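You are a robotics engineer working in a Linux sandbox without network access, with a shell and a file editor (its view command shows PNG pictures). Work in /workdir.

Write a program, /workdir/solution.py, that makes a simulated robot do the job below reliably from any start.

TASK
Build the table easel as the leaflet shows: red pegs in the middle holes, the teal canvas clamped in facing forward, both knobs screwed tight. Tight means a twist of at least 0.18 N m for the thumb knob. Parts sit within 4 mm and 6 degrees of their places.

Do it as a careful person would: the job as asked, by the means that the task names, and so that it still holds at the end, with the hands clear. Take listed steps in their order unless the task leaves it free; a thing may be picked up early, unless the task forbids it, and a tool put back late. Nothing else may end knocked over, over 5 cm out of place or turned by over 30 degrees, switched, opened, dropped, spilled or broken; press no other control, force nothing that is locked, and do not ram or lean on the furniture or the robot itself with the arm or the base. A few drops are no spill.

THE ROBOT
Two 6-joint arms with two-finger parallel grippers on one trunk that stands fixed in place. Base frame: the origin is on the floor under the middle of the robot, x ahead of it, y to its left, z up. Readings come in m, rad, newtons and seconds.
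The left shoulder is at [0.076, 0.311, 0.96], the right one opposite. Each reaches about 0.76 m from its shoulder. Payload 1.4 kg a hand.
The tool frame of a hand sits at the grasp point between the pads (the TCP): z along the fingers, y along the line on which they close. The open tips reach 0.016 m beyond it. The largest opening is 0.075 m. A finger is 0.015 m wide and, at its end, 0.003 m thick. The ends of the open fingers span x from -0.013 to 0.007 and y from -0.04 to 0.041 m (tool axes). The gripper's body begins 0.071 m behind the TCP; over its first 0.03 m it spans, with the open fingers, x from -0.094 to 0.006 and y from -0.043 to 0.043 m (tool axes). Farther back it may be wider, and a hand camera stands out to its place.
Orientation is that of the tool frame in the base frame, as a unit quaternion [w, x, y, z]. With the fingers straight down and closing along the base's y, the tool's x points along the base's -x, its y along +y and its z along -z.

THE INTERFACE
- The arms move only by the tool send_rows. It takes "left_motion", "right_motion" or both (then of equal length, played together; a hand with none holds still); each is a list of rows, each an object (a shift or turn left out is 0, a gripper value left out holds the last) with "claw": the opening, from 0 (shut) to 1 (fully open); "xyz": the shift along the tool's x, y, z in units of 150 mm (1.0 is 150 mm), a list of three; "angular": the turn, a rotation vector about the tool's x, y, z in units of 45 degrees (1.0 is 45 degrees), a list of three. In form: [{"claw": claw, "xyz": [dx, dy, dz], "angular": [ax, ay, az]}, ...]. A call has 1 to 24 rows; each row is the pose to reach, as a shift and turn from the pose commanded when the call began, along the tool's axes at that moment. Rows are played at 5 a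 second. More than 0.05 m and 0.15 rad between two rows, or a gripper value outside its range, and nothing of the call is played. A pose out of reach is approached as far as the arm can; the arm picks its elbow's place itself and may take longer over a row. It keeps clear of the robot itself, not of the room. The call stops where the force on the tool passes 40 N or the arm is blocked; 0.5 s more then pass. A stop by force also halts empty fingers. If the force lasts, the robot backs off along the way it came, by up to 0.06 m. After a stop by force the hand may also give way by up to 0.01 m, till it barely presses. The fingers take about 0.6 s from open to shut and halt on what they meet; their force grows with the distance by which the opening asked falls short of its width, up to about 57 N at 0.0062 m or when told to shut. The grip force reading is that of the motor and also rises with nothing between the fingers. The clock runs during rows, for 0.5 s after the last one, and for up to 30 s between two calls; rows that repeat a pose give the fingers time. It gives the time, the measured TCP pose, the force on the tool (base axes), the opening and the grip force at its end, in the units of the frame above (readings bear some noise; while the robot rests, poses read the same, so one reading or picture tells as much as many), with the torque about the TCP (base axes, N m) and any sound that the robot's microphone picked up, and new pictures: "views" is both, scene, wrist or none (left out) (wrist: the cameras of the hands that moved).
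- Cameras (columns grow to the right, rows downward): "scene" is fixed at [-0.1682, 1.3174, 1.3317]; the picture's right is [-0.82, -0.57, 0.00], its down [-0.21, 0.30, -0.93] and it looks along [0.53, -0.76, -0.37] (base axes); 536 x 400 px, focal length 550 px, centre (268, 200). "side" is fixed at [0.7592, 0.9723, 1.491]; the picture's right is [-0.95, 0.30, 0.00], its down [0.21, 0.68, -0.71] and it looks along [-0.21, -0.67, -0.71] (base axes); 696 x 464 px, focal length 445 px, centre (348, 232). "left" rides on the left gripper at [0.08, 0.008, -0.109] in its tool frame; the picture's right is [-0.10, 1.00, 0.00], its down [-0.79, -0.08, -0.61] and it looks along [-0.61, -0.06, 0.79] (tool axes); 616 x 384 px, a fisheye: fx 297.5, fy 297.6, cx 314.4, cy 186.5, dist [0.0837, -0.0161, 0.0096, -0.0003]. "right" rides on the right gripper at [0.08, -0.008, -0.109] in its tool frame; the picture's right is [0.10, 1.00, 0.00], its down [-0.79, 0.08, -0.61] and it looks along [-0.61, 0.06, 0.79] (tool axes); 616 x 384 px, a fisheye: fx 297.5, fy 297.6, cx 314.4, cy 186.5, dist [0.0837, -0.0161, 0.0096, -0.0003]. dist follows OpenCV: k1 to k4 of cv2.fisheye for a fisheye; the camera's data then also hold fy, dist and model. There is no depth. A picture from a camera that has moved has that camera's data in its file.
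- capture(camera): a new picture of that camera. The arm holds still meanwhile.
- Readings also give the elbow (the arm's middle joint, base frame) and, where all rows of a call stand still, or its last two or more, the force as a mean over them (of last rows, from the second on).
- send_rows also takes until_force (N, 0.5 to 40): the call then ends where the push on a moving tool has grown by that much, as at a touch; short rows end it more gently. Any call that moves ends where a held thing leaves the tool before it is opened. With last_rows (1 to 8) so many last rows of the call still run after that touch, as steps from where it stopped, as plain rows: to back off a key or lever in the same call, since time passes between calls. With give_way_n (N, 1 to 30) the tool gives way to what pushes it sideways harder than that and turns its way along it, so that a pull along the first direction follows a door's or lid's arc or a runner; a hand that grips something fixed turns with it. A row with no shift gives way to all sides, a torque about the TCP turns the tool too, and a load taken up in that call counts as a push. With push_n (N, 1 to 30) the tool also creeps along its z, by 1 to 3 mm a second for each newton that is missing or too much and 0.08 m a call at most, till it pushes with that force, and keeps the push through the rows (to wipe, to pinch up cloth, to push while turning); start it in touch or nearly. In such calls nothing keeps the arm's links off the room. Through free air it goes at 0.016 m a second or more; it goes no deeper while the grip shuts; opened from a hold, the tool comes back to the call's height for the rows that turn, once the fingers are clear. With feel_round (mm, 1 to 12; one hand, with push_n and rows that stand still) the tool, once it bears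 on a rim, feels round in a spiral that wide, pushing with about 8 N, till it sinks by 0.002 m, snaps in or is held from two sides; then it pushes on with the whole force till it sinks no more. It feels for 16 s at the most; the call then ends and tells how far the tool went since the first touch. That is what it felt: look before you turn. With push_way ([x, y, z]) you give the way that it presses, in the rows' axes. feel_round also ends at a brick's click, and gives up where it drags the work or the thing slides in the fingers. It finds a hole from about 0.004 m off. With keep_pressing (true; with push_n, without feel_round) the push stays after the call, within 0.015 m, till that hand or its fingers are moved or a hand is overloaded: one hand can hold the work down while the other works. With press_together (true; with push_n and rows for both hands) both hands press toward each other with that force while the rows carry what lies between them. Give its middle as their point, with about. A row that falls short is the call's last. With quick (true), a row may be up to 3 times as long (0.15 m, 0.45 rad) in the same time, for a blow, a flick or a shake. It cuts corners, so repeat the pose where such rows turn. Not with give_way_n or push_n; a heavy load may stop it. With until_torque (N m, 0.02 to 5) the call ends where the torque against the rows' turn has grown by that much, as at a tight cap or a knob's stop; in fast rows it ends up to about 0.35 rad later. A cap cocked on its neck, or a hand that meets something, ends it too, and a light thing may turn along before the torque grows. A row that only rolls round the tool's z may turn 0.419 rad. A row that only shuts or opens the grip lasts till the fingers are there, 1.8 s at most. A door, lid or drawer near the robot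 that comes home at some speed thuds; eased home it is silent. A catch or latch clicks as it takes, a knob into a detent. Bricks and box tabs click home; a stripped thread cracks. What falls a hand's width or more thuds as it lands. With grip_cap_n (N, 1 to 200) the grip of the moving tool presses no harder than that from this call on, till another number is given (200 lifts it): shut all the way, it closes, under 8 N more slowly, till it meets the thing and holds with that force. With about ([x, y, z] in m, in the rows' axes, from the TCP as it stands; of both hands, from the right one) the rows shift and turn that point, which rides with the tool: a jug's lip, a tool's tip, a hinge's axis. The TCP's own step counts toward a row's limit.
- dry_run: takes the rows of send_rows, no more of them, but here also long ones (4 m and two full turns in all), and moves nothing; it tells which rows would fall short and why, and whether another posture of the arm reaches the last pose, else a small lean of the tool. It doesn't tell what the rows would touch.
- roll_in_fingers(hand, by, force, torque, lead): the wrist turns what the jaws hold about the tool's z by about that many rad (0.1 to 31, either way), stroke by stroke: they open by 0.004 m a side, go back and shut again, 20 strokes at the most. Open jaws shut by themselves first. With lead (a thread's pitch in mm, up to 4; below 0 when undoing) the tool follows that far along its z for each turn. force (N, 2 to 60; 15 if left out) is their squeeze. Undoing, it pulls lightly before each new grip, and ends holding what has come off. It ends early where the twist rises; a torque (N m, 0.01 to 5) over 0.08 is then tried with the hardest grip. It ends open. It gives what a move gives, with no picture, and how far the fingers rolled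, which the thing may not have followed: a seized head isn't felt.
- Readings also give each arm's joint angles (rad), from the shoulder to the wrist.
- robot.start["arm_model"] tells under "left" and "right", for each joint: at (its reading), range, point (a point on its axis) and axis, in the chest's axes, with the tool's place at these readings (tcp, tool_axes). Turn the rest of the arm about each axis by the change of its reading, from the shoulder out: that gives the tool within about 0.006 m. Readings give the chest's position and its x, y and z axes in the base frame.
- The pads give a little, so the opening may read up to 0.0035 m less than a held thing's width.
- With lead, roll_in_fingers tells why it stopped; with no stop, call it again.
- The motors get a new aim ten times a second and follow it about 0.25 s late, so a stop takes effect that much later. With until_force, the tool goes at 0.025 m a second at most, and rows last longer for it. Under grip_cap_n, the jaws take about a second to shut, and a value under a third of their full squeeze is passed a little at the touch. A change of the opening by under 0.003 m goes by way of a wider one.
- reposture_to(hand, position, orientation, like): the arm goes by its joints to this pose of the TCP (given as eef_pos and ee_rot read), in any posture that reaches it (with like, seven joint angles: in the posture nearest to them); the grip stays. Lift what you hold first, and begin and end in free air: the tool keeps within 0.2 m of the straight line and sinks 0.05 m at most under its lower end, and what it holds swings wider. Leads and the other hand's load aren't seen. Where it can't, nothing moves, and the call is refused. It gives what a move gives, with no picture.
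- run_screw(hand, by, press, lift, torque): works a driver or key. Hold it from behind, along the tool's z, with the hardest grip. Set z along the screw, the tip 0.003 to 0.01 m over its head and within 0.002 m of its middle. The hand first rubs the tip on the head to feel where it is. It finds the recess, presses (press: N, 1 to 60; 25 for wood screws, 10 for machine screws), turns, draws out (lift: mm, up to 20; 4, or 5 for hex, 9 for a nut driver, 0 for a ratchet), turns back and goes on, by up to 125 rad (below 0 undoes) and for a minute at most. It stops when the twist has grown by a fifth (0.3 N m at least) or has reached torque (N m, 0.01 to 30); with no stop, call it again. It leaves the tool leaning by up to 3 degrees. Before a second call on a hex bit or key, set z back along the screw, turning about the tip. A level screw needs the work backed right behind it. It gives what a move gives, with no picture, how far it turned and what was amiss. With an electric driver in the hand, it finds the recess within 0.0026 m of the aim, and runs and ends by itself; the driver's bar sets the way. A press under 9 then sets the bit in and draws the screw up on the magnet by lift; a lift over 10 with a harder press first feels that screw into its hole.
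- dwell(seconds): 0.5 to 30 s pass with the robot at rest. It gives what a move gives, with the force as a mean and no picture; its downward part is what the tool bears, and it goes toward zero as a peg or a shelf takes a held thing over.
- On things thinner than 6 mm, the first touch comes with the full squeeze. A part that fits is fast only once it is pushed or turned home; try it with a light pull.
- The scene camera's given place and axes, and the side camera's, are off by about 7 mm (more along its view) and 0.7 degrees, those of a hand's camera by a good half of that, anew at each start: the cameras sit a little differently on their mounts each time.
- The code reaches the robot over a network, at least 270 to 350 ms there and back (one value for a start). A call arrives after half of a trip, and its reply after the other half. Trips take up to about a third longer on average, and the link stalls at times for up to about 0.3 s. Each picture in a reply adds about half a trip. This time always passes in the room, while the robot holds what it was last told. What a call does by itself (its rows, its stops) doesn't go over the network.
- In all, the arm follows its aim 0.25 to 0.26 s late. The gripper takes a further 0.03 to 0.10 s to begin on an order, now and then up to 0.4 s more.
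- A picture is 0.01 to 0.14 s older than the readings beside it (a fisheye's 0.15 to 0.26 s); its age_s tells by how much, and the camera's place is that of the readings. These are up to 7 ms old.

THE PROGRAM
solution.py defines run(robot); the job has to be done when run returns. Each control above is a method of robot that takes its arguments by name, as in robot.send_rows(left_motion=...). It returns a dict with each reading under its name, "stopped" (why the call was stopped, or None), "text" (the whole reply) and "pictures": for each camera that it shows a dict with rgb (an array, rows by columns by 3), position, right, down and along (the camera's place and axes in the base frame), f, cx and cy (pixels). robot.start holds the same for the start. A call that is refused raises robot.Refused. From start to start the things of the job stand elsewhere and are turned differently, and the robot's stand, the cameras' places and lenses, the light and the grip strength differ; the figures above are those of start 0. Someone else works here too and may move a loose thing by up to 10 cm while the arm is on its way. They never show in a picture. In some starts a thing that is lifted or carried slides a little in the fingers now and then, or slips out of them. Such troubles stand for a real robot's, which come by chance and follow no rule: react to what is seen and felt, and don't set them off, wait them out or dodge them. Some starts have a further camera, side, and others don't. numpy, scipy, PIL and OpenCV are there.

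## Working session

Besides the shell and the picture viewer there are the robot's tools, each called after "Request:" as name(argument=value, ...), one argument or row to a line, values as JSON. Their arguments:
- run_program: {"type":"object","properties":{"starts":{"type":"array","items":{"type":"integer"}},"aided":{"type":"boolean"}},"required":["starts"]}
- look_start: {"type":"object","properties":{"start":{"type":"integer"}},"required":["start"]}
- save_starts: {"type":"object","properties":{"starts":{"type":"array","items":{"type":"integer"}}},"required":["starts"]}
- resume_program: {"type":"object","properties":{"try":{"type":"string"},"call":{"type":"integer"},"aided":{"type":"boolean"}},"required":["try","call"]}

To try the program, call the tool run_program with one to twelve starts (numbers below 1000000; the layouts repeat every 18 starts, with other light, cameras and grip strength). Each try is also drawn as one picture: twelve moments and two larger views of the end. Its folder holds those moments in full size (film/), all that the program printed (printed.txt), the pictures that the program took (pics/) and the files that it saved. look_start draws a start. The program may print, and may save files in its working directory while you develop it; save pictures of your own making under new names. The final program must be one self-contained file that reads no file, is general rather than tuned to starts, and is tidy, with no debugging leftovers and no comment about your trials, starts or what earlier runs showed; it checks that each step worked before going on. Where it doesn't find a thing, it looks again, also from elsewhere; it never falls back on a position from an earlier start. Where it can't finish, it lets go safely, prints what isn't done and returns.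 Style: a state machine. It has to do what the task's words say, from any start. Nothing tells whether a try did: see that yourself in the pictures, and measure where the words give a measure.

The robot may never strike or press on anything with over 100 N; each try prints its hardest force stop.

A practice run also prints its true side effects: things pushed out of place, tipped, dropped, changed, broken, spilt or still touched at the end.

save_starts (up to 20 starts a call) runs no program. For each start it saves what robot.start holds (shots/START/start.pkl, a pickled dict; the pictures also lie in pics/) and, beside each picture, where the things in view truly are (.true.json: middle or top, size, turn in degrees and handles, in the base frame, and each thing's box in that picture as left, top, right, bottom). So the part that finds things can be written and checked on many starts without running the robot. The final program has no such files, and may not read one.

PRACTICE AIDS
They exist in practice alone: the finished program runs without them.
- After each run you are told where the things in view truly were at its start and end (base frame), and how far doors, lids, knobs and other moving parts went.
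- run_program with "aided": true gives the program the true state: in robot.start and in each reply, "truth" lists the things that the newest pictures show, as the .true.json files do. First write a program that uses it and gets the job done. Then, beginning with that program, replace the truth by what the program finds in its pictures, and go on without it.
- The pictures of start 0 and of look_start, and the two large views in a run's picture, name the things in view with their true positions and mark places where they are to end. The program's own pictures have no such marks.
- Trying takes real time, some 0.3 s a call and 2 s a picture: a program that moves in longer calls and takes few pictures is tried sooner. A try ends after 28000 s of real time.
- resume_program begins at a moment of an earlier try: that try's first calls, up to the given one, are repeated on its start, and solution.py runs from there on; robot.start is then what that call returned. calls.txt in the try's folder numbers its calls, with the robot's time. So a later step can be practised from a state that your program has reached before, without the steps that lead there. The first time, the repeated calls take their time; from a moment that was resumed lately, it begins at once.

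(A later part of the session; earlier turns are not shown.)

```bash
cd /workdir; cat src/h_plans.py src/i_stand.py
```

```text
from g_survey import *

# ---------------------------------------------------------------- where to take hold of the parts

TIP_REACH, TIP_HALF_WIDTH = 0.0154, 0.0065
LIFT = 0.04
HOVER = 0.018
CELL = 0.0025
BLOCK_SHIFT, BLOCK_TURN = 0.043, rad(26)
SKEWS = rad((8, 16, 24))
FIXED = ("peg block", "canvas block", "canvas", "leaflet")


class Grasp:
    """The tool's pose in a part's frame, the part's width there, and how unwelcome it is."""

    def __init__(self, T, width, cost):
        self.T, self.width, self.cost = T, width, cost


def grasps(point, closing, up, tilts, below, width, cost=0.0):
    """Grasps of a point from above, tilted about the closing line, with the fingertips reaching
    so far below the point."""
    found = []
    for tilt in rad(tilts):
        z = -up * np.cos(tilt) + np.cross(closing, up) * np.sin(tilt)
        ahead = min((below - TIP_HALF_WIDTH * abs(np.sin(tilt))) / np.cos(tilt), TIP_REACH)
        found += [Grasp(frame(point + z * (ahead - TIP_REACH), z, s * closing), width,
                        cost + 0.02 * tilt ** 2) for s in BOTH]
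    return found


def edge_grasps(tilt, height):
    """Grasps of the canvas by the strips that stand out beside the uprights."""
    found = []
    for side, s in itertools.product(BOTH, BOTH):
        z = vec(-side * np.cos(tilt), 0, -np.sin(tilt))
        tip = vec(side * (0.0635 + TIP_HALF_WIDTH * np.sin(tilt)), 0, height)
        found.append(Grasp(frame(tip - TIP_REACH * z, z, s * EY), 0.016, 0.03 * tilt))
    return found


def corner_grasps(x, tilt):
    """Grasps of a runner of the foot by the corner that stands out behind the back bar."""
    z = vec(0, -np.sin(tilt), -np.cos(tilt))
    return [Grasp(frame(vec(x, 0.0926, 0.027) - (TIP_REACH + 0.0035) * z, z, s * EX), 0.028, 0.3)
            for s in BOTH]


TILTS = (-52, -45, -35, -20, 0, 20, 35, 45, 52)
SOME_TILTS = (-45, -22, 0, 22, 45)
GRASPS = {
    "upright": [g for z in (0.07, 0.085, 0.105, 0.13)
                for g in grasps(vec(0, 0, z), EX, EY, (-45, -30, -15, 0, 15, 30), 0.005, 0.020,
                                2 * abs(z - 0.085))],
    "peg": (grasps(vec(0, 0, 0.009), EX, EY, TILTS, 0.0065, 0.014)
            + grasps(vec(0, 0, -0.002), EZ, EY, (0, 20, 35, 45, 52), 0.0065, 0.036, 0.2)
            + grasps(vec(0, 0, 0.009), EX, EZ, (0, 15, 30, 45), 0.006, 0.014)),
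    "ledge": [g for x in (-0.11, -0.095, -0.08, -0.04, 0, 0.04, 0.08, 0.095, 0.11)
              for g in grasps(vec(x, 0, 0.007), EY, EZ, TILTS, 0.0055, 0.058, abs(x))],
    "canvas": [g for tilt in (0, 15, 30, 45, 60, 75, 90) for z in (0.06, 0.086)[tilt > 45:]
               for g in edge_grasps(rad(tilt), z)],
    "clamp": [g for x in (-0.055, -0.035, -0.015, 0, 0.015, 0.035, 0.055)
              for g in grasps(vec(x, 0, 0.010), EY, EZ, TILTS, 0.008, 0.048, 2 * abs(x))],
    "rail": [g for x in (0, 0.025, 0.05)
             for g in grasps(vec(x, 0, 0.006), EY, EZ, TILTS, 0.005, 0.022, 3 * x)],
    "knob": grasps(vec(0, 0, 0.012), EY, EZ, (0, 15, 25, 35, 45, 52), 0.007, 0.0275),
    "cup": grasps(vec(0, 0, 0.022), EY, EZ, (0, 20, 35, 45, 52), 0.006, 0.038),
    "foot": ([g for x in (-0.05, 0, 0.05)
              for g in grasps(vec(x, 0.0776, 0.02), EY, EZ, SOME_TILTS, 0.015, 0.030, abs(x) + 0.03)]
             + [g for x in (-0.099, 0.099) for y in (-0.088, 0.035)
                for g in grasps(vec(x, y, 0.02), EX, EZ, SOME_TILTS, 0.012, 0.028, 0.1)]
             + [g for x in (-0.099, 0.099) for tilt in (25, 38, 50) for g in corner_grasps(x, rad(tilt))]
             + [Grasp(BAR @ g.T, g.width, g.cost)
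                for g in grasps(vec(0, 0, -0.015), EY, EZ, SOME_TILTS[1:-1], 0.02, 0.038)]),
}


def opening_for(width, room_each_side):
    return min(width + 2 * room_each_side, FULL_OPENING)


def ease(spare):
    """What it is worth that the joints keep this far from their limits; below 0: not feasible."""
    return np.where(spare > 0.04, 0.3 + 0.7 * np.tanh(spare / 0.2), -1.0)


def nominal_spare(hand, poses):
    """The room that the joints have at these poses of the tool, leaving the arm's errors aside."""
    q, bend = inverse(hand, poses)
    return np.minimum(joint_room(q), bend - 0.1)


class Hold:
    """A way for an arm to hold a part: a grasp, the part's spin in it, and what it is worth."""

    def __init__(self, arm, grasp, spin, worth, skew=0.0):
        self.arm, self.grasp, self.spin, self.worth, self.skew = arm, grasp, spin, worth, skew
        self.T, self.gap = spin @ grasp.T, FAR

    def opening(self, room_each_side):
        return opening_for(self.grasp.width + 0.025 * abs(self.skew), room_each_side)


def best_worth(holds):
    return max((hold.worth for hold in holds), default=-1.0)


def reachable_holds(arm, kind, choices, path):
    """The holds, best first, with which the arm can follow this path of the part."""
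    if not choices:
        return []
    tools = SPINS[kind] @ np.array([g.T for g in choices])[:, None]
    Q, spare = arm.solve(np.array(path)[:, None, None] @ tools)
    worth = ease(spare.min(0)) - 0.03 * (Q[0, ..., 4:] ** 2).sum(-1)
    holds = [Hold(arm, choices[i], SPINS[kind][j], worth[i, j] - choices[i].cost)
             for i, j in np.argwhere(worth > 0)]
    return sorted(holds, key=lambda hold: -hold.worth)


def skewed_holds(arm, kind, choices, T, skew):
    """Holds with the jaws askew on a lying part, which turns into line as they shut."""
    holds, up = [], T[2, :3]
    for grasp in choices:
        spin = SPINS[kind][np.argmin((T @ SPINS[kind] @ grasp.T)[:, 2, 2]
                                     + np.abs((T @ SPINS[kind] @ grasp.T)[:, 2, 1]))]
        for spin in SPINS[kind] if len(SPINS[kind]) == 2 else [spin]:
            pivot = apply(spin @ grasp.T, 0.01 * EZ)
            spin = shift(*pivot) @ turn(up, skew) @ shift(*-pivot) @ spin
            worth = ease(arm.solve(np.array(pick_path(T)) @ spin @ grasp.T)[1].min())
            if worth > 0:
                holds.append(Hold(arm, grasp, spin, worth - grasp.cost - 0.8 * abs(skew), skew))
    return holds


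def off(T, distance):
    """The pose of a part that is drawn back from T along its own z axis."""
    return T @ shift(0, 0, distance)


def laid_flat(body, T):
    """The pose nearest to T in which the body lies on the table."""
    lying = LYING[body.kind]
    options = [T @ spin @ inv(lying) for spin in SPINS[body.kind]]
    best = max(options, key=lambda option: option[2, 2])
    level = turn(EZ, np.arctan2(best[1, 0] - best[0, 1], best[0, 0] + best[1, 1])) @ lying
    offset = apply(T, body.shape.middle) - apply(level, body.shape.middle)
    return moved(level, vec(offset[0], offset[1], TABLE_Z))


def pick_path(T, way=EZ):
    return [moved(T, z * way) for z in (0, 0.012, LIFT)]


def level_tools(kind, grasp):
    """The tool's poses for this grasp that come from above, with level jaws, as the part lies."""
    tools = SPINS[kind] @ grasp.T
    vertical = (LYING[kind] @ tools)[:, 2]
    return tools[(np.abs(vertical[:, 1]) < 0.2) & (vertical[:, 2] < 0.1)]


def fit_path(place, seat):
    return [off(seat, d) for d in np.linspace(0, place.entry + HOVER, 3 + int(place.entry / 0.04))]


def fitting_tools(place, earlier):
    """The grasps that can be had from the table, each with the tool's poses in the foot's frame
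    at which it leaves the hand clear of the easel all the way in."""
    standing = shift(0, 0, TABLE_Z)
    easel = [(SHAPES["foot"], standing)] + [(SHAPES[p.kind], standing @ p.local) for p in earlier]
    found = []
    for grasp in GRASPS[place.kind]:
        tools, opening = SPINS[place.kind] @ grasp.T, opening_for(grasp.width, 0.007)
        lying = standing @ LYING[place.kind] @ shift(0, 0, 0.006 * (place.kind == "canvas"))
        if hand_gaps(lying @ tools, opening, [], True).max() < 0.003:
            continue
        for T in fit_path(place, standing @ place.local):
            tools = tools[hand_gaps(T @ tools, opening, easel) > 0.002] if len(tools) else tools
        found += [(grasp, place.local @ tool, off(place.local, place.entry + HOVER) @ tool)
                  for tool in tools[::1 + len(tools) // 7]]
    return found


def fitting_worth(arm, tools, feet):
    """For each pose of the foot, the worth of the best of these tools for the arm."""
    spare = np.minimum(*(arm.solve(feet[:, None] @ np.array([tool[k] for tool in tools]))[1] for k in (1, 2)))
    return (ease(spare) - [tool[0].cost for tool in tools]).max(1)


def placed_as(bodies):
    return [(body.shape, body.pose) for body in bodies]


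def clearance_map(placed):
    """Over a grid on the table, the distance to the nearest of these placed shapes."""
    free = np.ones((480, 800), np.uint8)
    for shape, T in placed:
        for solid in shape.solids:
            cells = (apply(T, solid.corners)[:, 1::-1] + vec(0.9, 0)) / CELL
            cv2.fillConvexPoly(free, cv2.convexHull(np.round(cells).astype(np.int32)), 0)
    return cv2.distanceTransform(free, cv2.DIST_L2, 5) * CELL


def clearance_at(grid, x, y):
    return grid[np.clip(np.round(x / CELL).astype(int), 0, len(grid) - 1),
                np.clip(np.round((y + 0.9) / CELL).astype(int), 0, grid.shape[1] - 1)]


def homeness(block, poses):
    """Above 0 for the poses that are near enough to where a block stood at first."""
    E = inv(block.home) @ poses
    return np.minimum(1 - np.linalg.norm(E[..., :2, 3], axis=-1) / BLOCK_SHIFT,
                      1 - np.arcsin(np.minimum(np.abs(E[..., 1, 0]), 1)) / BLOCK_TURN)


def swept_by(hold, path):
    """The room that the hand takes along a part's path, as (shape, pose)."""
    return [(shape, T @ hold.T) for T in path for shape in (jaws(50), PALM, CAMERA)]


class Planner:
    """Chooses arms, grasps and spots on the table. Holds that have failed are worth less."""

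    def __init__(self, belief):
        self.belief, self.failed = belief, collections.Counter()

    def clear_holds(self, holds, body, path, least_gap, ignored=()):
        """Those of the holds that keep the hand clear of all else along the part's path; each
        is charged for coming close."""
        rest = self.belief.placed([body, *ignored, *self.belief.arms.values()])
        own = [(b.shape, path[0] @ inv(body.pose) @ b.pose) for b in self.belief.bodies
               if b is body or b.parent is body]
        found, groups = [], {}
        for hold in holds:
            groups.setdefault((hold.arm, hold.opening(0.007)), []).append(hold)
        for (arm, opening), group in groups.items():
            tips = lowest(jaws(round(opening * 1000)), path[0] @ np.array([hold.T for hold in group]))
            group = [hold for hold, z in zip(group, tips) if z > -0.0015]
            for T in path:
                if not group:
                    break
                Q = arm.solve(T @ np.array([hold.T for hold in group]))[0]
                gaps = Room(arm, opening, rest + own * (T is path[0])).gaps(Q, True)
                for hold, gap in zip(group, gaps):
                    hold.gap = min(gap, hold.gap)
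                group = [hold for hold in group if hold.gap > least_gap]
            for hold in group:
                hold.worth -= 60 * max(0.0065 - hold.gap, 0) + 0.25 * self.failed[body, arm, hold.grasp]
            found += group
        return sorted(found, key=lambda hold: -hold.worth)

    def holds_along(self, body, path, least_gap, choices=None, arms=None, ignored=()):
        holds = [hold for arm in arms or self.belief.arms.values()
                 for hold in reachable_holds(arm, body.kind, choices or GRASPS[body.kind], path)]
        return self.clear_holds(holds, body, path, least_gap, ignored)

    def picks(self, body, T, **options):
        """The ways to pick the body up, or to set it down, at the pose T."""
        return self.holds_along(body, pick_path(T), 0.003, **options)

    def fittings(self, body, place, **options):
        """The ways to hold the body while it goes into its place."""
        seat = self.belief.foot.pose @ place.local
        return self.holds_along(body, fit_path(place, seat), 0.0008, **options)

    def all_picks(self, body, ignored=()):
        """The ways to pick the body up where it is; if none is easy, also those with the jaws askew."""
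        picks = self.picks(body, body.pose, ignored=ignored)
        if body.pose[2, 2] > 0.9 and body.kind in ROUND or best_worth(picks) > 0.7 and body.kind != "canvas":
            return picks
        choices = [grasp for grasp in GRASPS[body.kind] if grasp.width == GRASPS[body.kind][0].width]
        holds = [hold for arm in self.belief.arms.values() for skew in SKEWS for s in BOTH
                 for hold in skewed_holds(arm, body.kind, choices, body.pose, s * skew)]
        picks += self.clear_holds(holds, body, pick_path(body.pose), 0.003, ignored)
        block = self.belief.block_under(body)
        for pick in picks if block else []:
            turned_along = body.pose @ pick.T @ inv(body.pose @ pick.grasp.T) @ block.pose
            pick.worth -= np.clip(0.25 - homeness(block, turned_along), 0, 0.3)
        return sorted(picks, key=lambda hold: -hold.worth)

    def movable(self, body):
        """The things on the table, other than this body, that may be put elsewhere."""
        return [b for b in self.belief.bodies if b is not body and b.parent is None and b.kind not in FIXED]

    def blockers(self, body, hold, path):
        """The movable things that stand in the way of a hold along the body's path."""
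        Q = hold.arm.solve(np.array(path) @ hold.T)[0]
        return [other for other in self.movable(body) if Room(
            hold.arm, hold.opening(0.007), [(b.shape, b.pose) for b in self.belief.bodies
                                            if b is other or b.parent is other]).gaps(Q, True).min() < hold.gap - 1e-4]

    def any_hold(self, kind):
        return [Hold(arm, grasp, np.eye(4), 1.0) for arm in self.belief.arms.values() for grasp in GRASPS[kind]]

    @staticmethod
    def pairs(picks, ends):
        """Picks that suit one of the holds at the other end, best first, with what both are worth."""
        best = {(hold.arm, hold.grasp): hold.worth for hold in ends[::-1]}
        found = [(min(pick.worth, best[pick.arm, pick.grasp]) + 0.2 * (pick.worth + best[pick.arm, pick.grasp]), pick)
                 for pick in picks if (pick.arm, pick.grasp) in best]
        return sorted(found, key=lambda item: -item[0])

    def free_spots(self, body, keep_out):
        """Poses at which the body would lie on the table with room all round, and that room."""
        random, table, count = self.belief.random, self.belief.table, int(2000 + 1e5 * body.shape.radius)
        poses = np.tile(np.eye(4), (count, 1, 1))
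        poses[:, :3, :3] = axis_turns(2, random.uniform(-np.pi, np.pi, count))
        poses[:, :3, 3] = random.uniform((0.22, -0.45, TABLE_Z), (0.72, 0.7, TABLE_Z), (count, 3))
        poses[:count // 10] = laid_flat(body, body.last_rest) @ inv(LYING[body.kind]) @ np.array(
            [flat(*random.normal(0, 0.01, 2), 0, random.normal(0, 0.1)) for _ in range(count // 10)])
        poses[:, 2, 3] = TABLE_Z
        poses = poses @ LYING[body.kind]
        corners = body.shape.corners @ poses[:, :3, :3].transpose(0, 2, 1) + poses[:, None, :3, 3]
        poses = poses[table.depth(corners).max(1) < -0.025]
        grid = clearance_map(self.belief.placed([body, *self.belief.arms.values()]))
        points = body.shape.probes[::5] @ poses[:, :3, :3].transpose(0, 2, 1) + poses[:, None, :3, 3]
        poses = poses[clearance_at(grid, points[..., 0], points[..., 1]).min(1) > 0.01][:1500]
        room = np.full(len(poses), 0.05)
        for shape, T in self.belief.placed([body]) + list(keep_out):
            room = np.minimum(room, shape_gap(body.shape, poses, shape, T, 0.05))
            poses, room = poses[room > 0.012], room[room > 0.012]
        return poses, room

    @staticmethod
    def reach_at(kind, spots, holds):
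        """For each spot, the worth of the best of these holds there, by the arms' reach alone."""
        worth = np.full(len(spots), -1.0)
        best = {(hold.arm, hold.grasp): hold.worth for hold in holds[::-1]}
        for (arm, grasp), value in best.items():
            tools = level_tools(kind, grasp)
            if len(tools):
                spare = nominal_spare(arm.hand, spots[:, None] @ tools).max(1)
                worth = np.maximum(worth, np.minimum(ease(spare) - grasp.cost, value))
        return worth

    def stopover(self, body, picks, uses, keep_out=()):
        """A pick and a spot on the table from which the body can be taken up again with one of
        the holds that are of use, as (worth, pick, spot); None if there is none."""
        spots, room = self.free_spots(body, keep_out)
        worth = np.minimum(self.reach_at(body.kind, spots, picks), self.reach_at(body.kind, spots, uses))
        far = np.linalg.norm(spots[:, :3, 3] - body.pose[:3, 3], axis=1)
        found, choices = [], list({hold.grasp: None for hold in picks + uses})
        for k in np.argsort(-(worth + 4 * room - 0.1 * far))[:min(40, np.sum(worth > 0))]:
            there = self.picks(body, spots[k], choices=choices)
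            before, after = self.pairs(picks, there), self.pairs(there, uses)
            if before and after:
                found.append((min(before[0][0], after[0][0]) + 4 * room[k] - 0.2, before[0][1], spots[k]))
            if len(found) == 4:
                break
        return max(found, key=lambda item: item[0], default=None)
from h_plans import *

# ---------------------------------------------------------------- where the easel should stand

STAND_STEP, STAND_TURN = 0.015, rad(10)
RADII, YAWS = np.arange(0.24, 0.80, 0.02), np.arange(37) * STAND_TURN


def stands_before(arm):
    """Poses of the foot straight ahead of the arm, at each of the radii and yaws."""
    x, y, _ = arm_base(arm.hand)
    return np.array([flat(x + r, y, TABLE_Z, yaw) for r in RADII for yaw in YAWS])


def stand_index(arm, x, y, yaw):
    """Where among those radii and yaws a stand lies, as the arm sees it."""
    dx, dy = x - arm_base(arm.hand)[0], y - arm_base(arm.hand)[1]
    return [(np.hypot(dx, dy) - RADII[0]) / 0.02, (yaw - np.arctan2(dy, dx)) % (2 * np.pi) / STAND_TURN]


class Reach:
    """How well each arm reaches a place of the easel with its tools, wherever the easel stands.
    An arm's zone is the room that has to stay free for picking the part up."""

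    def __init__(self, tools, zones):
        self.zones = zones
        self.tables = {arm: np.maximum(fitting_worth(arm, its, stands_before(arm)), -0.2).reshape(len(RADII), -1)
                       for arm, its in tools.items() if its}

    def at(self, stands):
        worth = np.full(stands.x.shape, -0.2)
        for arm, table in self.tables.items():
            index = stand_index(arm, stands.x, stands.y, stands.yaw)
            blocked = stands.touching(self.zones[arm]) if self.zones.get(arm) else 0
            worth = np.maximum(worth, ndimage.map_coordinates(table, index, order=1, cval=-0.2) - 0.5 * blocked)
        return worth.ravel()


def can_hold(arm, easel, feet, tools, margin):
    """For each pose of the foot and each of these tools on it, whether the arm gets there with
    its links clear of the easel, which is given as (shape, pose on the foot)."""
    Q, spare = arm.solve(feet[:, None] @ tools)
    good = spare > 0.07 + 3 * margin
    T = feet[np.nonzero(good)[0]]
    balls = (link_balls(arm.links(Q[good])[1]) - T[:, None, :3, 3]) @ T[:, :3, :3]
    needed = LINK_RADIUS + TRAVEL_GAP + margin
    good[good] = np.all([shape.gap(apply(inv(local), balls), 2 * needed).min(1) > needed
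                         for shape, local in easel], axis=0)
    return good


def easel_parts(belief, foot):
    return [(b.shape, inv(foot.pose) @ b.pose) for b in belief.bodies if b is foot or b.parent is foot]


class Stands:
    """A lattice of poses of the easel on the table, with the cheapest way to slide it to each."""

    def __init__(self, belief, foot):
        (x, y), yaw = foot.pose[:2, 3], yaw_of(foot.pose)
        axes = [at + STAND_STEP * np.arange(min(round((low - at) / STAND_STEP), 0),
                                            max(round((high - at) / STAND_STEP), 0) + 1)
                for at, low, high in ((x, 0.30, 0.62), (y, -0.1, 0.55))]
        self.x, self.y, self.yaw = np.meshgrid(*axes, yaw + np.arange(36) * STAND_TURN, indexing="ij")
        self.start = np.argmin(np.hypot(self.x - x, self.y - y) + np.abs(self.yaw - yaw))
        self.easel = easel_parts(belief, foot)
        points = np.vstack([apply(local, shape.probes) for shape, local in self.easel])[:, :2]
        self.points = points[np.unique(np.round(points / 0.012), axis=0, return_index=True)[1]]
        self.others = [b for b in belief.bodies if b is not foot and b.parent is None]
        fixed, loose = (self.clearance(placed_as(b for b in self.others if (b.kind in FIXED) == which),
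                                       self.x, self.y, self.yaw) for which in (True, False))
        ends = self.placed(oblong(0.226, 0.205, 0)[:, :2], self.x, self.y, self.yaw)
        self.overhang = belief.table.depth(np.stack([*ends, np.full(ends[0].shape, TABLE_Z)], -1)).max(-1)
        self.room = np.minimum(fixed, loose)
        toll = (1 + 6 * np.clip(1 - self.room / 0.025, 0, 1) ** 2 + 40 * (loose < 0.005)
                + 60 * np.maximum(self.overhang, 0))
        allowed = ((fixed > min(0.008, fixed.flat[self.start] - 0.003))
                   & (self.overhang < max(0.04, self.overhang.flat[self.start] + 0.005)))
        holds = self.holds(belief.arms.values())
        self.cost, self.before = dijkstra(self.graph(toll + 3 / (1 + holds.sum(-1)), allowed, holds),
                                          indices=self.start, return_predecessors=True)

    @staticmethod
    def placed(points, x, y, yaw):
        cos, sin = np.cos(yaw)[..., None], np.sin(yaw)[..., None]
        return (x[..., None] + cos * points[:, 0] - sin * points[:, 1],
                y[..., None] + sin * points[:, 0] + cos * points[:, 1])

    def clearance(self, placed, x, y, yaw):
        grid = clearance_map(placed)
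        return np.array([clearance_at(grid, *self.placed(self.points, *row)).min(-1)
                         for row in zip(x, y, yaw)])

    def touching(self, placed):
        """At which stands the easel comes near these placed shapes."""
        return self.clearance(placed, self.x, self.y, self.yaw) < 0.012

    def holds(self, arms):
        """For each stand, which of the holds on the foot an arm can have there."""
        standing = shift(0, 0, TABLE_Z)
        easel = [(shape, standing @ local) for shape, local in self.easel]
        tools = np.array([g.T for g in GRASPS["foot"] if hand_gaps(
            np.array(pick_path(standing)) @ g.T, opening_for(g.width, 0.007), easel, True).min() > 0.003])
        free = clearance_at(clearance_map(placed_as(b for b in self.others if b.kind in FIXED)),
                            *self.placed(tools[:, :2, 3], self.x, self.y, self.yaw)) > 0.04
        holds = []
        for arm in arms:
            table = can_hold(arm, self.easel, stands_before(arm), tools, 0.008)
            r, yaw = np.round(stand_index(arm, self.x, self.y, self.yaw)).astype(int)
            holds.append(table[np.clip(r, 0, len(RADII) - 1) * len(YAWS) + yaw] & free)
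        return np.concatenate(holds, -1)

    def graph(self, toll, allowed, holds):
        index = np.arange(toll.size).reshape(toll.shape)
        holds = np.packbits(holds, -1).reshape(toll.size, -1)
        holds[self.start] = 255
        edges = []
        for step in itertools.product((-1, 0, 1), repeat=3):
            a, b = index.ravel(), np.roll(index, step, (0, 1, 2)).ravel()
            length = np.hypot(np.hypot(self.x.flat[a] - self.x.flat[b], self.y.flat[a] - self.y.flat[b]),
                              0.12 * STAND_TURN * step[2])
            use = allowed.flat[a] & allowed.flat[b] & (length < 0.05) & (a != b) & (holds[a] & holds[b]).any(1)
            edges.append((a[use], b[use], (length * (toll.flat[a] + toll.flat[b]) / 2)[use]))
        a, b, cost = map(np.concatenate, zip(*edges))
        return sparse.csr_matrix((cost, (a, b)), (toll.size,) * 2)

    def ways(self, reaches, shunned, keep_out):
        """The ways to stands that suit the first of the places to come; first those that suit
        the longest run of them. Stands near the shunned poses or the placed shapes are left out."""
        x, y, yaw = self.x.ravel(), self.y.ravel(), self.yaw.ravel()
        worth = np.array([reach.at(self) for reach in reaches])
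        run = np.cumprod(np.clip(worth / 0.55, 0, 1), axis=0)
        merit = (3 * run[0] + 0.6 * (run * worth).sum(0) - 0.5 * self.cost - 1.2 * np.abs(y - 0.15)
                 - 50 * np.maximum(self.overhang.ravel() + 0.005, 0)
                 - 40 * np.maximum(0.02 - self.room.ravel(), 0))
        merit[(worth[0] < 0.3) | (self.overhang.ravel() > 0.02)] = -np.inf
        merit[self.touching(keep_out).ravel()] = -np.inf
        while True:
            for T in shunned:
                merit[(np.hypot(x - T[0, 3], y - T[1, 3]) < 0.035) & (np.abs(wrap(yaw - yaw_of(T))) < 0.3)] = -np.inf
            nodes = [int(np.argmax(merit))]
            if not np.isfinite(merit[nodes[0]]):
                return
            while nodes[0] != self.start:
                nodes.insert(0, self.before[nodes[0]])
            way = np.column_stack([x[nodes], y[nodes], np.unwrap(yaw[nodes])])
            way[1:-1] = (way[:-2] + 2 * way[1:-1] + way[2:]) / 4
            way = [flat(a, b, TABLE_Z, c) for a, b, c in way]
            shunned = way[-1:]
            yield way

    def in_the_way(self, way):
        """The loose parts that the easel would run into."""
        x, y, yaw = np.array([[(T[0, 3], T[1, 3], yaw_of(T))] for T in way[1:] + way[-1:]]).transpose(2, 0, 1)
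        return [body for body in self.others
                if body.kind not in FIXED and self.clearance(placed_as([body]), x, y, yaw).min() < 0.004]


def sliding_hold(planner, foot, path, ignored=()):
    """The hold on the foot that takes it farthest along the path, and how many poses that is;
    None if there is none."""
    rest = planner.belief.placed([foot, *ignored])
    easel, path, found = easel_parts(planner.belief, foot), np.array(path), []
    for hold in planner.picks(foot, foot.pose, ignored=ignored):
        gaps = Room(hold.arm, hold.opening(0.007), rest).gaps(hold.arm.solve(path @ hold.T)[0], True)
        good = can_hold(hold.arm, easel, path, hold.T[None], 0.0)[:, 0] & (gaps > 0.008)
        count = int(np.cumprod(good[1:]).sum()) + 1
        if count > 1:
            found.append((count * (1 + (count == len(path))) + 4 * hold.worth, hold, count))
    return max(found, key=lambda item: item[0])[1:] if found else None
```

```bash
cd /workdir; cat src/j_hands.py src/k_fitting.py
```

```text
from i_stand import *

# ---------------------------------------------------------------- handling parts

ON_TABLE = vec(0.002, 0.002, 2e-4, 1e-3, 1e-3, 0.02)
IN_HAND = vec(0.0015, 0.0005, 0.0015, 0.012, 0.03, 0.012)
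BUMPED = vec(0.001, 0.001, 0, 0, 0, 0.008)
LOST = 2


def table_points(belief, region):
    x, y = np.meshgrid(np.linspace(*region[:2], 16), np.linspace(*region[2:], 20))
    points = np.column_stack([x.ravel(), y.ravel(), np.full(x.size, TABLE_Z + 0.015)])
    return points[belief.table.depth(points) < 0] if belief.table else points


class Hands(Driver):
    """Looks at parts, picks them up, sets them down and slides the easel."""

    def __init__(self, robot):
        super().__init__(robot)
        self.planner, self.views = Planner(self.belief), {}

    def look(self, arm, needed=None):
        """Take a picture and learn from it where the things near the camera are. Tells how well
        the needed body fits the picture."""
        view = self.views[arm] = self.picture(arm)
        eye = self.belief.camera(view)[:3, 3]
        near = [b for b in self.belief.bodies if b is needed or norm(b.middle - eye) < 0.25 + 2 * b.shape.radius]
        fits = self.belief.observe(view, sorted(near, key=lambda b: (b.kind != "foot", -b.shape.radius)), needed)
        self.seen(arm, view, fits)  #D
        return fits.get(needed)

    def lose(self, body, text):
        body.missed = LOST
        raise Trouble(f"the {body.kind} {text}")

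    def cover(self, points, count):
        """Take up to so many pictures that between them show these points on the table."""
        views, wanted, random = [], np.ones(len(points)), self.belief.random
        for _ in range(count):
            options, placed = [], self.belief.placed(self.arms.values())
            for arm in self.arms.values():
                room = self.room(arm)
                room.other = None
                for target in random.choice(points, 4, p=wanted / wanted.sum()):
                    options += [(shown(arm, q, points, placed), arm, q)
                                for q in vantages(arm, target, room, (0.17, 0.42), random)[:8]]
            for shows, arm, q in sorted(options, key=lambda option: -option[0] @ wanted)[:3]:
                try:
                    self.park(self.other(arm))
                    self.travel(arm, q, opening=None if self.belief.held(arm) else FULL_OPENING, patience=60)
                except Trouble:
                    continue
                self.look(arm)
                views.append(self.views[arm])
                wanted *= 1 - 0.9 * shows
                break
            if len(views) > 1 and wanted.mean() < 0.12:
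                break
        return views

    def watch(self, arm, points, bodies, lines=(), shunned=()):
        """Bring the arm's camera to a good look at two bodies, clear of the poses that the other
        hand is to go through. Tells whether it could."""
        other, room = self.other(arm), self.room(arm, FULL_OPENING)
        held = self.belief.held(other)
        room.obstacles += [(shape, T) for T in lines for shape in (jaws(40), PALM, CAMERA)]
        room.obstacles += [(held.shape, T @ held.local) for T in lines if held]
        postures = best_vantages(self.belief, arm, other, points, bodies, room)
        for q in [q for q in postures if all(joint_way(q, old) > 0.12 for old in shunned)][:6]:
            try:
                self.travel(arm, q, opening=None if self.belief.held(arm) else FULL_OPENING, patience=40)
                return True
            except Trouble:
                pass
        return False

    def views_of(self, arm, bodies, point, count=2):
        """Look at two bodies, near this point, from up to so many sides."""
        views = []
        for _ in range(count):
            if self.watch(arm, [point], bodies, shunned=[view.q for view in views]):
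                self.look(arm, bodies[1])
                views.append(self.views[arm])
        return views

    def park(self, arm):
        """Take the arm out to its side; if the other arm is in the way, that one goes first."""
        if joint_way(arm.q, parked(arm)) < 0.03:
            return
        try:
            self.travel(arm, parked(arm), patience=120)
        except Trouble:
            self.travel(self.other(arm), parked(self.other(arm)))
            self.travel(arm, parked(arm))

    def go(self, arm, T, **options):
        """Travel to a pose of the tool; the other arm makes way if it has to."""
        q = arm.solve(T)[0]
        alone = self.room(arm, FULL_OPENING)
        alone.obstacles = []
        way = np.linspace(arm.q, q, 12)
        near_other = alone.gaps(way, True)
        alone.other = None
        if (near_other < alone.gaps(way, True)).any():
            self.park(self.other(arm))
        self.travel(arm, q, **options)

    def withdraw(self, arm):
        """Take the hand straight away from the things round it."""
        T, room, best = arm.tool(), self.room(arm), None
        x, z = T[:3, 0], T[:3, 2]
        for way in (EZ, EZ - z, -z, x - z, -x - z, x, -x, 0.4 * x - z, -0.4 * x - z):
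            for length in (0.03, 0.05):
                goal = moved(T, unit(way) * length)
                Q, spare = arm.solve(np.array([blend(T, goal, s) for s in np.linspace(0, 1, 8)]))
                gaps = room.gaps(Q, True)
                worth = (min(room.gaps(Q[-1])[0], 0.02) + 3 * min(gaps.min() - min(gaps[0], 0.004), 0)
                         + 0.1 * min(spare.min() - 0.03, 0) - 0.05 * length)
                if best is None or worth > best[0]:
                    best = worth, goal
        arm.bias = np.zeros(6)
        self.line(arm, best[1], 0.05)

    def widest_opening(self, hold, T):
        """How far the jaws may open for a grasp with the tool at T."""
        q = hold.arm.solve(T)[0]
        options = [hold.opening(side) for side in (0.013, 0.010, 0.007)]
        gaps = [min(self.room(hold.arm, o).gaps(q, True)[0], 0.008) for o in options]
        return options[np.argmax(gaps)]

    def grip(self, body, hold, way=EZ):
        """Take hold of a body where it is, coming in against this way."""
        arm, belief = hold.arm, self.belief
        if body.parent is None:
            belief.loosen(body, ON_TABLE * vec(1, 1, 0, 0, 0, 1))
        opening = self.widest_opening(hold, body.pose @ hold.T)
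        self.go(arm, moved(body.pose @ hold.T, LIFT * way), opening=opening)
        first = self.look(arm, body)
        if first.lines > 10 and first.quality < NO_FIT:
            self.lose(body, "is not where it was")
        self.hover(arm, moved(body.pose @ hold.T, 0.018 * way))
        second = self.look(arm, body)
        if second.lines > 10 and max(first.quality, second.quality) < FAIR_FIT:
            self.lose(body, "does not lie as it did")
        self.close_on(body, hold.arm, hold.T, hold.grasp.width, hold.skew)
        slid = (inv(body.pose @ hold.T) @ arm.tool())[:3, 3] * vec(1, 0, 1)
        belief.put(body, arm, arm.tool() @ inv(hold.grasp.T @ shift(*slid)), np.zeros(6))
        belief.loosen(body, IN_HAND, arm.tool())
        belief.loosen(body, (0, 0, 0, 0, 0, hold.skew / 3), shift(*arm.tool()[:3, 3]))

    def close_on(self, body, arm, tool, width, skew=0.0):
        """Glide to this pose on the body and shut the jaws; they have to meet it at this width."""
        for _ in range(3):
            self.glide(arm, body.pose @ tool, 0.004)
            miss = apart(arm.tool(), body.pose @ tool)[0]
            if miss < 0.002:
                break
        print("  grip miss", delta(body.pose @ tool, arm.tool()))  #D
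        if miss > 0.006:
            raise Trouble(f"the fingers stop {miss * 1000:.0f} mm from their place on the {body.kind}")
        before = arm.opening
        self.jaws_to(arm, 0.0)
        shut = arm.opening
        print("  opening %.1f" % (shut * 1e3))  #D
        if not -0.004 < shut - width < 0.002 + 0.015 * abs(skew):
            self.jaws_to(arm, before)
            self.lose(body, f"should hold the jaws {width * 1000:.0f} mm apart, but they shut to {shut * 1000:.0f} mm")

    def pick(self, body, hold):
        """Grip a body and lift it. The canvas takes its block along as it turns into the jaws."""
        block = self.belief.block_under(body) if body.kind == "canvas" else None
        offset = block and inv(body.pose) @ block.pose
        self.grip(body, hold)
        if block:
            self.belief.put(block, None, laid_flat(block, body.pose @ offset), ON_TABLE * vec(2, 2, 1, 1, 1, 3))
        before = body.local  #D
        self.line(hold.arm, moved(hold.arm.tool(), LIFT * EZ))
        self.look(hold.arm, body)
        print("  in hand change", delta(before, body.local))  #D

    def as_held(self, body):
        """The hold in which the body now truly sits."""
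        return Hold(body.parent, Grasp(inv(body.local), body.parent.opening + 0.001, 0.0), np.eye(4), 1.0)

    def let_go(self, body, parent, T, doubt):
        arm = body.parent
        self.relax(arm)
        self.belief.put(body, parent, T, doubt)
        self.jaws_to(arm, opening_for(arm.opening, 0.007))
        arm.bias = np.zeros(6)

    def set_down(self, body, spot):
        arm, grasp = body.parent, self.as_held(body).grasp
        tools = [moved(spot, rise * EZ) @ hold.T for rise in (0, 0.003, 0.006)
                 for hold in self.planner.picks(body, moved(spot, rise * EZ), choices=[grasp], arms=[arm])
                 if abs((spot @ hold.T)[2, 1]) < 0.2]
        if not tools:
            raise Trouble(f"the {body.kind} cannot be set down as it is held")
        self.go(arm, moved(tools[0], 0.03 * EZ), speed=0.15)
        self.look(arm, body)
        self.hover(arm, moved(tools[0], 0.008 * EZ))
        self.glide(arm, moved(tools[0], -0.002 * EZ))
        self.let_go(body, None, laid_flat(body, body.pose), ON_TABLE)
        self.withdraw(arm)
        if self.look(arm, body).quality < NO_FIT:
            body.missed = LOST

    def slide(self, foot, hold, path):
        """Take hold of the easel's foot and slide it along the table through these poses."""
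        arm = hold.arm
        self.park(self.other(arm))
        self.grip(foot, hold)
        try:
            for T in path[1:] + path[-1:]:
                self.follow(arm, self.straight(arm, arm.tool(arm.aim), T @ hold.T, 4), 0.06)
                arm.bias = arm.bias + 0.7 * np.clip(arm.aim - arm.q, -0.04, 0.04)
                print("  slid", delta(T, foot.pose), arm.bias * 1e3)  #D
                if apart(T, foot.pose)[0] > 0.013:
                    break
        finally:
            self.let_go(foot, None, laid_flat(foot, foot.pose), ON_TABLE * vec(2, 2, 1, 1, 1, 2))
        self.withdraw(arm)
        self.look(arm, foot)
        print("  easel at", delta(path[-1], foot.pose))  #D
from j_hands import *

# ---------------------------------------------------------------- fitting a part into its place

GAP = 0.006
THREADED = ("ledge", "clamp", "rail")
RINGS = (0.0015, 0.0025, 0.0035, 0.0045, 0.002, 0.003)

# How far past its entry a part has to get to be surely in, and the force that takes it in.
ENTERING = {"upright": (0.008, 2.0), "peg": (0.008, 1.2), "ledge": (0.02, 0.4), "canvas": (0.003, 0.0),
            "clamp": (0.02, 0.4), "rail": (0.007, 0.8), "knob": (0.002, 0.6), "cup": (0.006, 0.6)}


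def misplacement(body, place):
    """How far a part on the easel is from its place: its middle's shift along the place's axes,
    and its angle."""
    E = inv(place.local) @ body.local
    E = E @ nearest_spin(body.kind, inv(E))
    return apply(E, body.shape.middle) - body.shape.middle, norm(rotvec(E))


def nearest_spin(kind, T):
    """Of the turns that leave a part the same, the one nearest to T."""
    if kind in ROUND:
        return turn(EZ, np.arctan2(T[1, 0] - T[0, 1], T[0, 0] + T[1, 1]))
    return min(SPINS[kind], key=lambda spin: norm(rotvec(inv(spin) @ T)))


class Fitting:
    """A part on its way into its place. Its depth is how far it still has to go."""

    def __init__(self, hands, body, place):
        self.hands, self.belief, self.body, self.place = hands, hands.belief, body, place
        self.foot, self.arm, self.watcher = hands.belief.foot, None, None
        self.spin, self.beside, self.entered = np.eye(4), np.zeros(3), False
        self.uprights = sorted((b for b in self.belief.all("upright") if b.parent is self.foot and b is not body),
                               key=lambda b: abs(b.local[0, 3] - place.local[0, 3]))

    def axis_at(self, depth):
        """The place's frame at this depth, following the uprights as they truly stand."""
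        T = self.foot.pose @ off(self.place.local, depth)
        if self.body.kind in THREADED + ("peg", "knob"):
            errors = []
            for upright in self.uprights[:1 + (self.body.kind in THREADED)]:
                ideal = self.foot.pose @ BAR @ shift(np.sign(upright.local[0, 3]) * POST_X, 0, -MORTISE_DEPTH)
                level = min(apply(inv(ideal), T[:3, 3])[2], STUD_END) * EZ
                errors.append(apply(upright.pose, level) - apply(ideal, level))
            T = moved(T, np.mean(errors, axis=0))
        return T

    def part_at(self, depth):
        return self.axis_at(depth) @ self.spin

    def tool_at(self, depth):
        return moved(self.part_at(depth), self.axes() @ self.beside) @ inv(self.body.local)

    def axes(self):
        return (self.foot.pose @ self.place.local)[:3, :3]

    def depth(self):
        return (inv(self.axis_at(0)) @ self.body.pose)[2, 3]

    def tips(self):
        """The points of the part that meet the easel first."""
        if self.body.kind in THREADED:
            return [apply(inv(self.place.local @ self.spin) @ BAR, (s * POST_X, 0, 0)) * vec(1, 1, 0) for s in BOTH]
        return [vec(0, 0, -0.02 * (self.body.kind == "peg"))]

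    def misses(self):
        """How far those points are beside their way, along the place's axes."""
        tips = self.tips()
        return (apply(self.body.pose, tips) - apply(self.part_at(self.depth()), tips)) @ self.axes() * vec(1, 1, 0)

    def push(self, force):
        return -force * self.axes()[:, 2], apply(self.body.local, np.mean(self.tips(), axis=0))

    def look(self):
        return [self.hands.look(arm, self.body) for arm in (self.arm, self.watcher) if arm]

    def recheck(self):
        """Look again after a touch. Once the part is in, the easel guides it better than the
        pictures do; only the canvas has no guides at its sides."""
        self.belief.loosen(self.foot, BUMPED)
        self.belief.loosen(self.body, IN_HAND * 0.7, self.arm.tool())
        self.look()
        if self.entered and self.body.kind != "canvas":
            self.beside = np.clip(self.misses().mean(0), -0.004, 0.004)
        print("seen", delta(self.part_at(0), self.body.pose), tr(self.hands.robot.last, self.body.kind))  #D

    def get_watched(self, depth):
        other = self.hands.other(self.arm)
        mate = self.uprights[0] if self.body.kind != "upright" else self.foot
        lines = [self.tool_at(d) for d in np.linspace(0, self.place.entry + GAP, 4)] if self.body.parent is self.arm else []
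        self.watcher = None
        if self.hands.watch(other, apply(self.part_at(depth), self.tips()), [self.body, mate], lines):
            self.watcher = other
            self.hands.look(other, self.body)

    def look_over(self):
        """Look at the part on the easel with each hand's camera."""
        self.belief.unsettle(self.body)
        for arm in self.hands.arms.values():
            self.hands.views_of(arm, [self.foot, self.body], self.body.middle, 1)

    def at_entry(self):
        return self.depth() < self.place.entry + HOVER and np.abs(self.misses()).max() < 0.015

    def choose_spin(self):
        holds = self.hands.planner.fittings(self.body, self.place, arms=[self.arm],
                                            choices=[self.hands.as_held(self.body).grasp])
        if not holds:
            raise Trouble(f"the {self.body.kind} cannot go into its place as it is held")
        self.spin = holds[0].spin

    def approach(self):
        self.arm = self.body.parent
        self.choose_spin()
        self.hands.go(self.arm, self.tool_at(self.place.entry + HOVER), speed=0.12)
        self.belief.loosen(self.body, IN_HAND / 2, self.arm.tool())
        self.hands.look(self.arm, self.body)
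        self.get_watched(self.place.entry)

    def line_up(self):
        for _ in range(3):
            self.hands.hover(self.arm, self.tool_at(self.place.entry + GAP))
            if max(fit.quality for fit in self.look()) < NO_FIT:
                raise Trouble(f"the {self.body.kind} does not sit in the fingers as it did")
            print("lined", delta(self.part_at(self.place.entry), self.body.pose), "bias", self.arm.bias * 1e3)  #D
            miss = np.linalg.norm(self.misses() - self.beside, axis=1).max()
            if miss < 0.0018 and abs(self.depth() - self.place.entry - GAP) < 0.003:
                return

    def circle(self, radius, force):
        """Rub the part lightly round its aim, so that it drops in where the hole truly is."""
        angles = np.arange(12) * 2 * np.pi / 10
        tool = self.tool_at(self.place.entry - 0.003)
        Q = self.arm.solve(np.array([moved(tool, self.axes() @ vec(np.cos(a), np.sin(a), 0) * radius)
                                     for a in angles]))[0]
        self.hands.play(self.arm, shaken(Q + give(self.arm, Q, *self.push(force)), np.full(len(Q), 1.4)))
        print(" ring %.1f" % (radius * 1e3), delta(self.part_at(0), self.body.pose))  #D

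    def advance(self, goal, force, stride=0.005, patience=4):
        """Work the part in to this depth in short pushes, so that the soft wrist cannot cant it;
        shake harder while it sticks. Tells whether it got there."""
        stalls, least = 0, stride
        while stalls < patience:
            before = self.depth()
            aim = max(before - stride, goal - 0.002)
            self.hands.glide(self.arm, self.tool_at(aim), 0.003, 1.4 + 0.4 * stalls, self.push(force))
            print(" adv %.1f" % (aim * 1e3), delta(self.part_at(0), self.body.pose))  #D
            if self.depth() < goal + 0.0005:
                return True
            stalls = stalls + 1 if before - self.depth() < 0.0012 else 0
            stride = min(stride * 1.6, 0.02) if self.depth() < aim + 0.002 else least
        return False

    def feel_way_in(self):
        """Come down on the entry and search round it. Tells whether the part went in."""
        entry, (bite, force) = self.place.entry, ENTERING[self.body.kind]
        self.hands.glide(self.arm, self.tool_at(entry - 0.003), 0.002, push=self.push(force / 2))
        print(" in", delta(self.part_at(0), self.body.pose))  #D
        for radius in (0,) + RINGS:
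            if radius:
                self.circle(radius, force)
            if self.depth() < entry - 0.002 or not radius:
                self.beside = np.clip(self.misses().mean(0), -0.004, 0.004) * bool(radius)
                self.advance(entry - bite, force, 0.004, 2)
                if self.depth() < entry - 0.75 * bite:
                    self.recheck()
                    return self.depth() < entry - 0.7 * bite
                self.beside = np.zeros(3)
        return False

    def enter(self):
        for attempt in range(5):
            self.beside = np.zeros(3)
            if attempt % 2:
                self.get_watched(self.place.entry)
            self.line_up()
            if self.feel_way_in():
                self.entered = True
                self.beside = np.clip(self.misses().mean(0), -0.004, 0.004) * (self.body.kind != "canvas")
                print("  entered", self.body.kind, attempt, self.beside[:2] * 1e3)  #D
                return
            self.back_out(GAP)
            self.belief.loosen(self.foot, BUMPED)
            self.belief.loosen(self.body, IN_HAND * 0.7, self.arm.tool())
        raise Trouble(f"the {self.body.kind} does not go into its place")

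    def back_out(self, gap):
        """Draw the part straight back until it is so far before its entry."""
        self.arm.aim = self.arm.q
        way = max(self.place.entry + gap - self.depth(), 0) * self.axes()[:, 2]
        self.hands.glide(self.arm, moved(self.arm.tool(), way), 0.003)

    def push_home(self, harder=0.0):
        force = harder + (1.5 if self.body.kind in ("upright", "peg") else 0.2)
        if self.depth() > 0.05:
            self.advance(self.depth() - 0.03, force)
            self.recheck()
        for extra in (0.0, 1.0, 2.5):
            self.advance(-0.001, force + extra, patience=3)
            self.recheck()
            if self.depth() < 0.0015:
                return

    def release(self):
        """Let go of the part on the easel, where it may still drop, and see where it rests."""
        hands, body, belief = self.hands, self.body, self.belief
        depth = max(self.depth(), 0.0)
        hands.let_go(body, self.foot, self.axis_at(depth) @ nearest_spin(body.kind, inv(self.axis_at(0)) @ body.pose),
                     np.zeros(6))
        self.place.body = body
        belief.loosen(body, (0.0015, 0.0015, 0.0015 + min(depth, 0.005), 0.015, 0.015, 0.01), body.pose)
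        belief.loosen(self.foot, BUMPED)
        self.look()
        print("released", delta(self.part_at(0), body.pose), tr(hands.robot.last, body.kind), tr(hands.robot.last, "foot"))  #D

    def install(self):
        """Bring the held part to its place, put it in and take the hand away."""
        self.approach()
        self.enter()
        self.push_home()
        self.release()
        self.hands.withdraw(self.arm)

    def reseat(self):
        """Take hold again of a part that is not quite home, and push it home."""
        way = self.axes()[:, 2]
        holds = self.hands.planner.holds_along(self.body, pick_path(self.body.pose, way), 0.0015)
        if not holds:
            raise Trouble(f"no hand can get at the {self.body.kind} to push it home")
        self.arm, self.entered = holds[0].arm, True
        self.hands.grip(self.body, holds[0], way)
        self.spin = nearest_spin(self.body.kind, inv(self.axis_at(0)) @ self.body.pose)
        self.get_watched(self.depth())
        self.recheck()
        self.push_home(1.0)
        self.release()
        self.hands.withdraw(self.arm)
```

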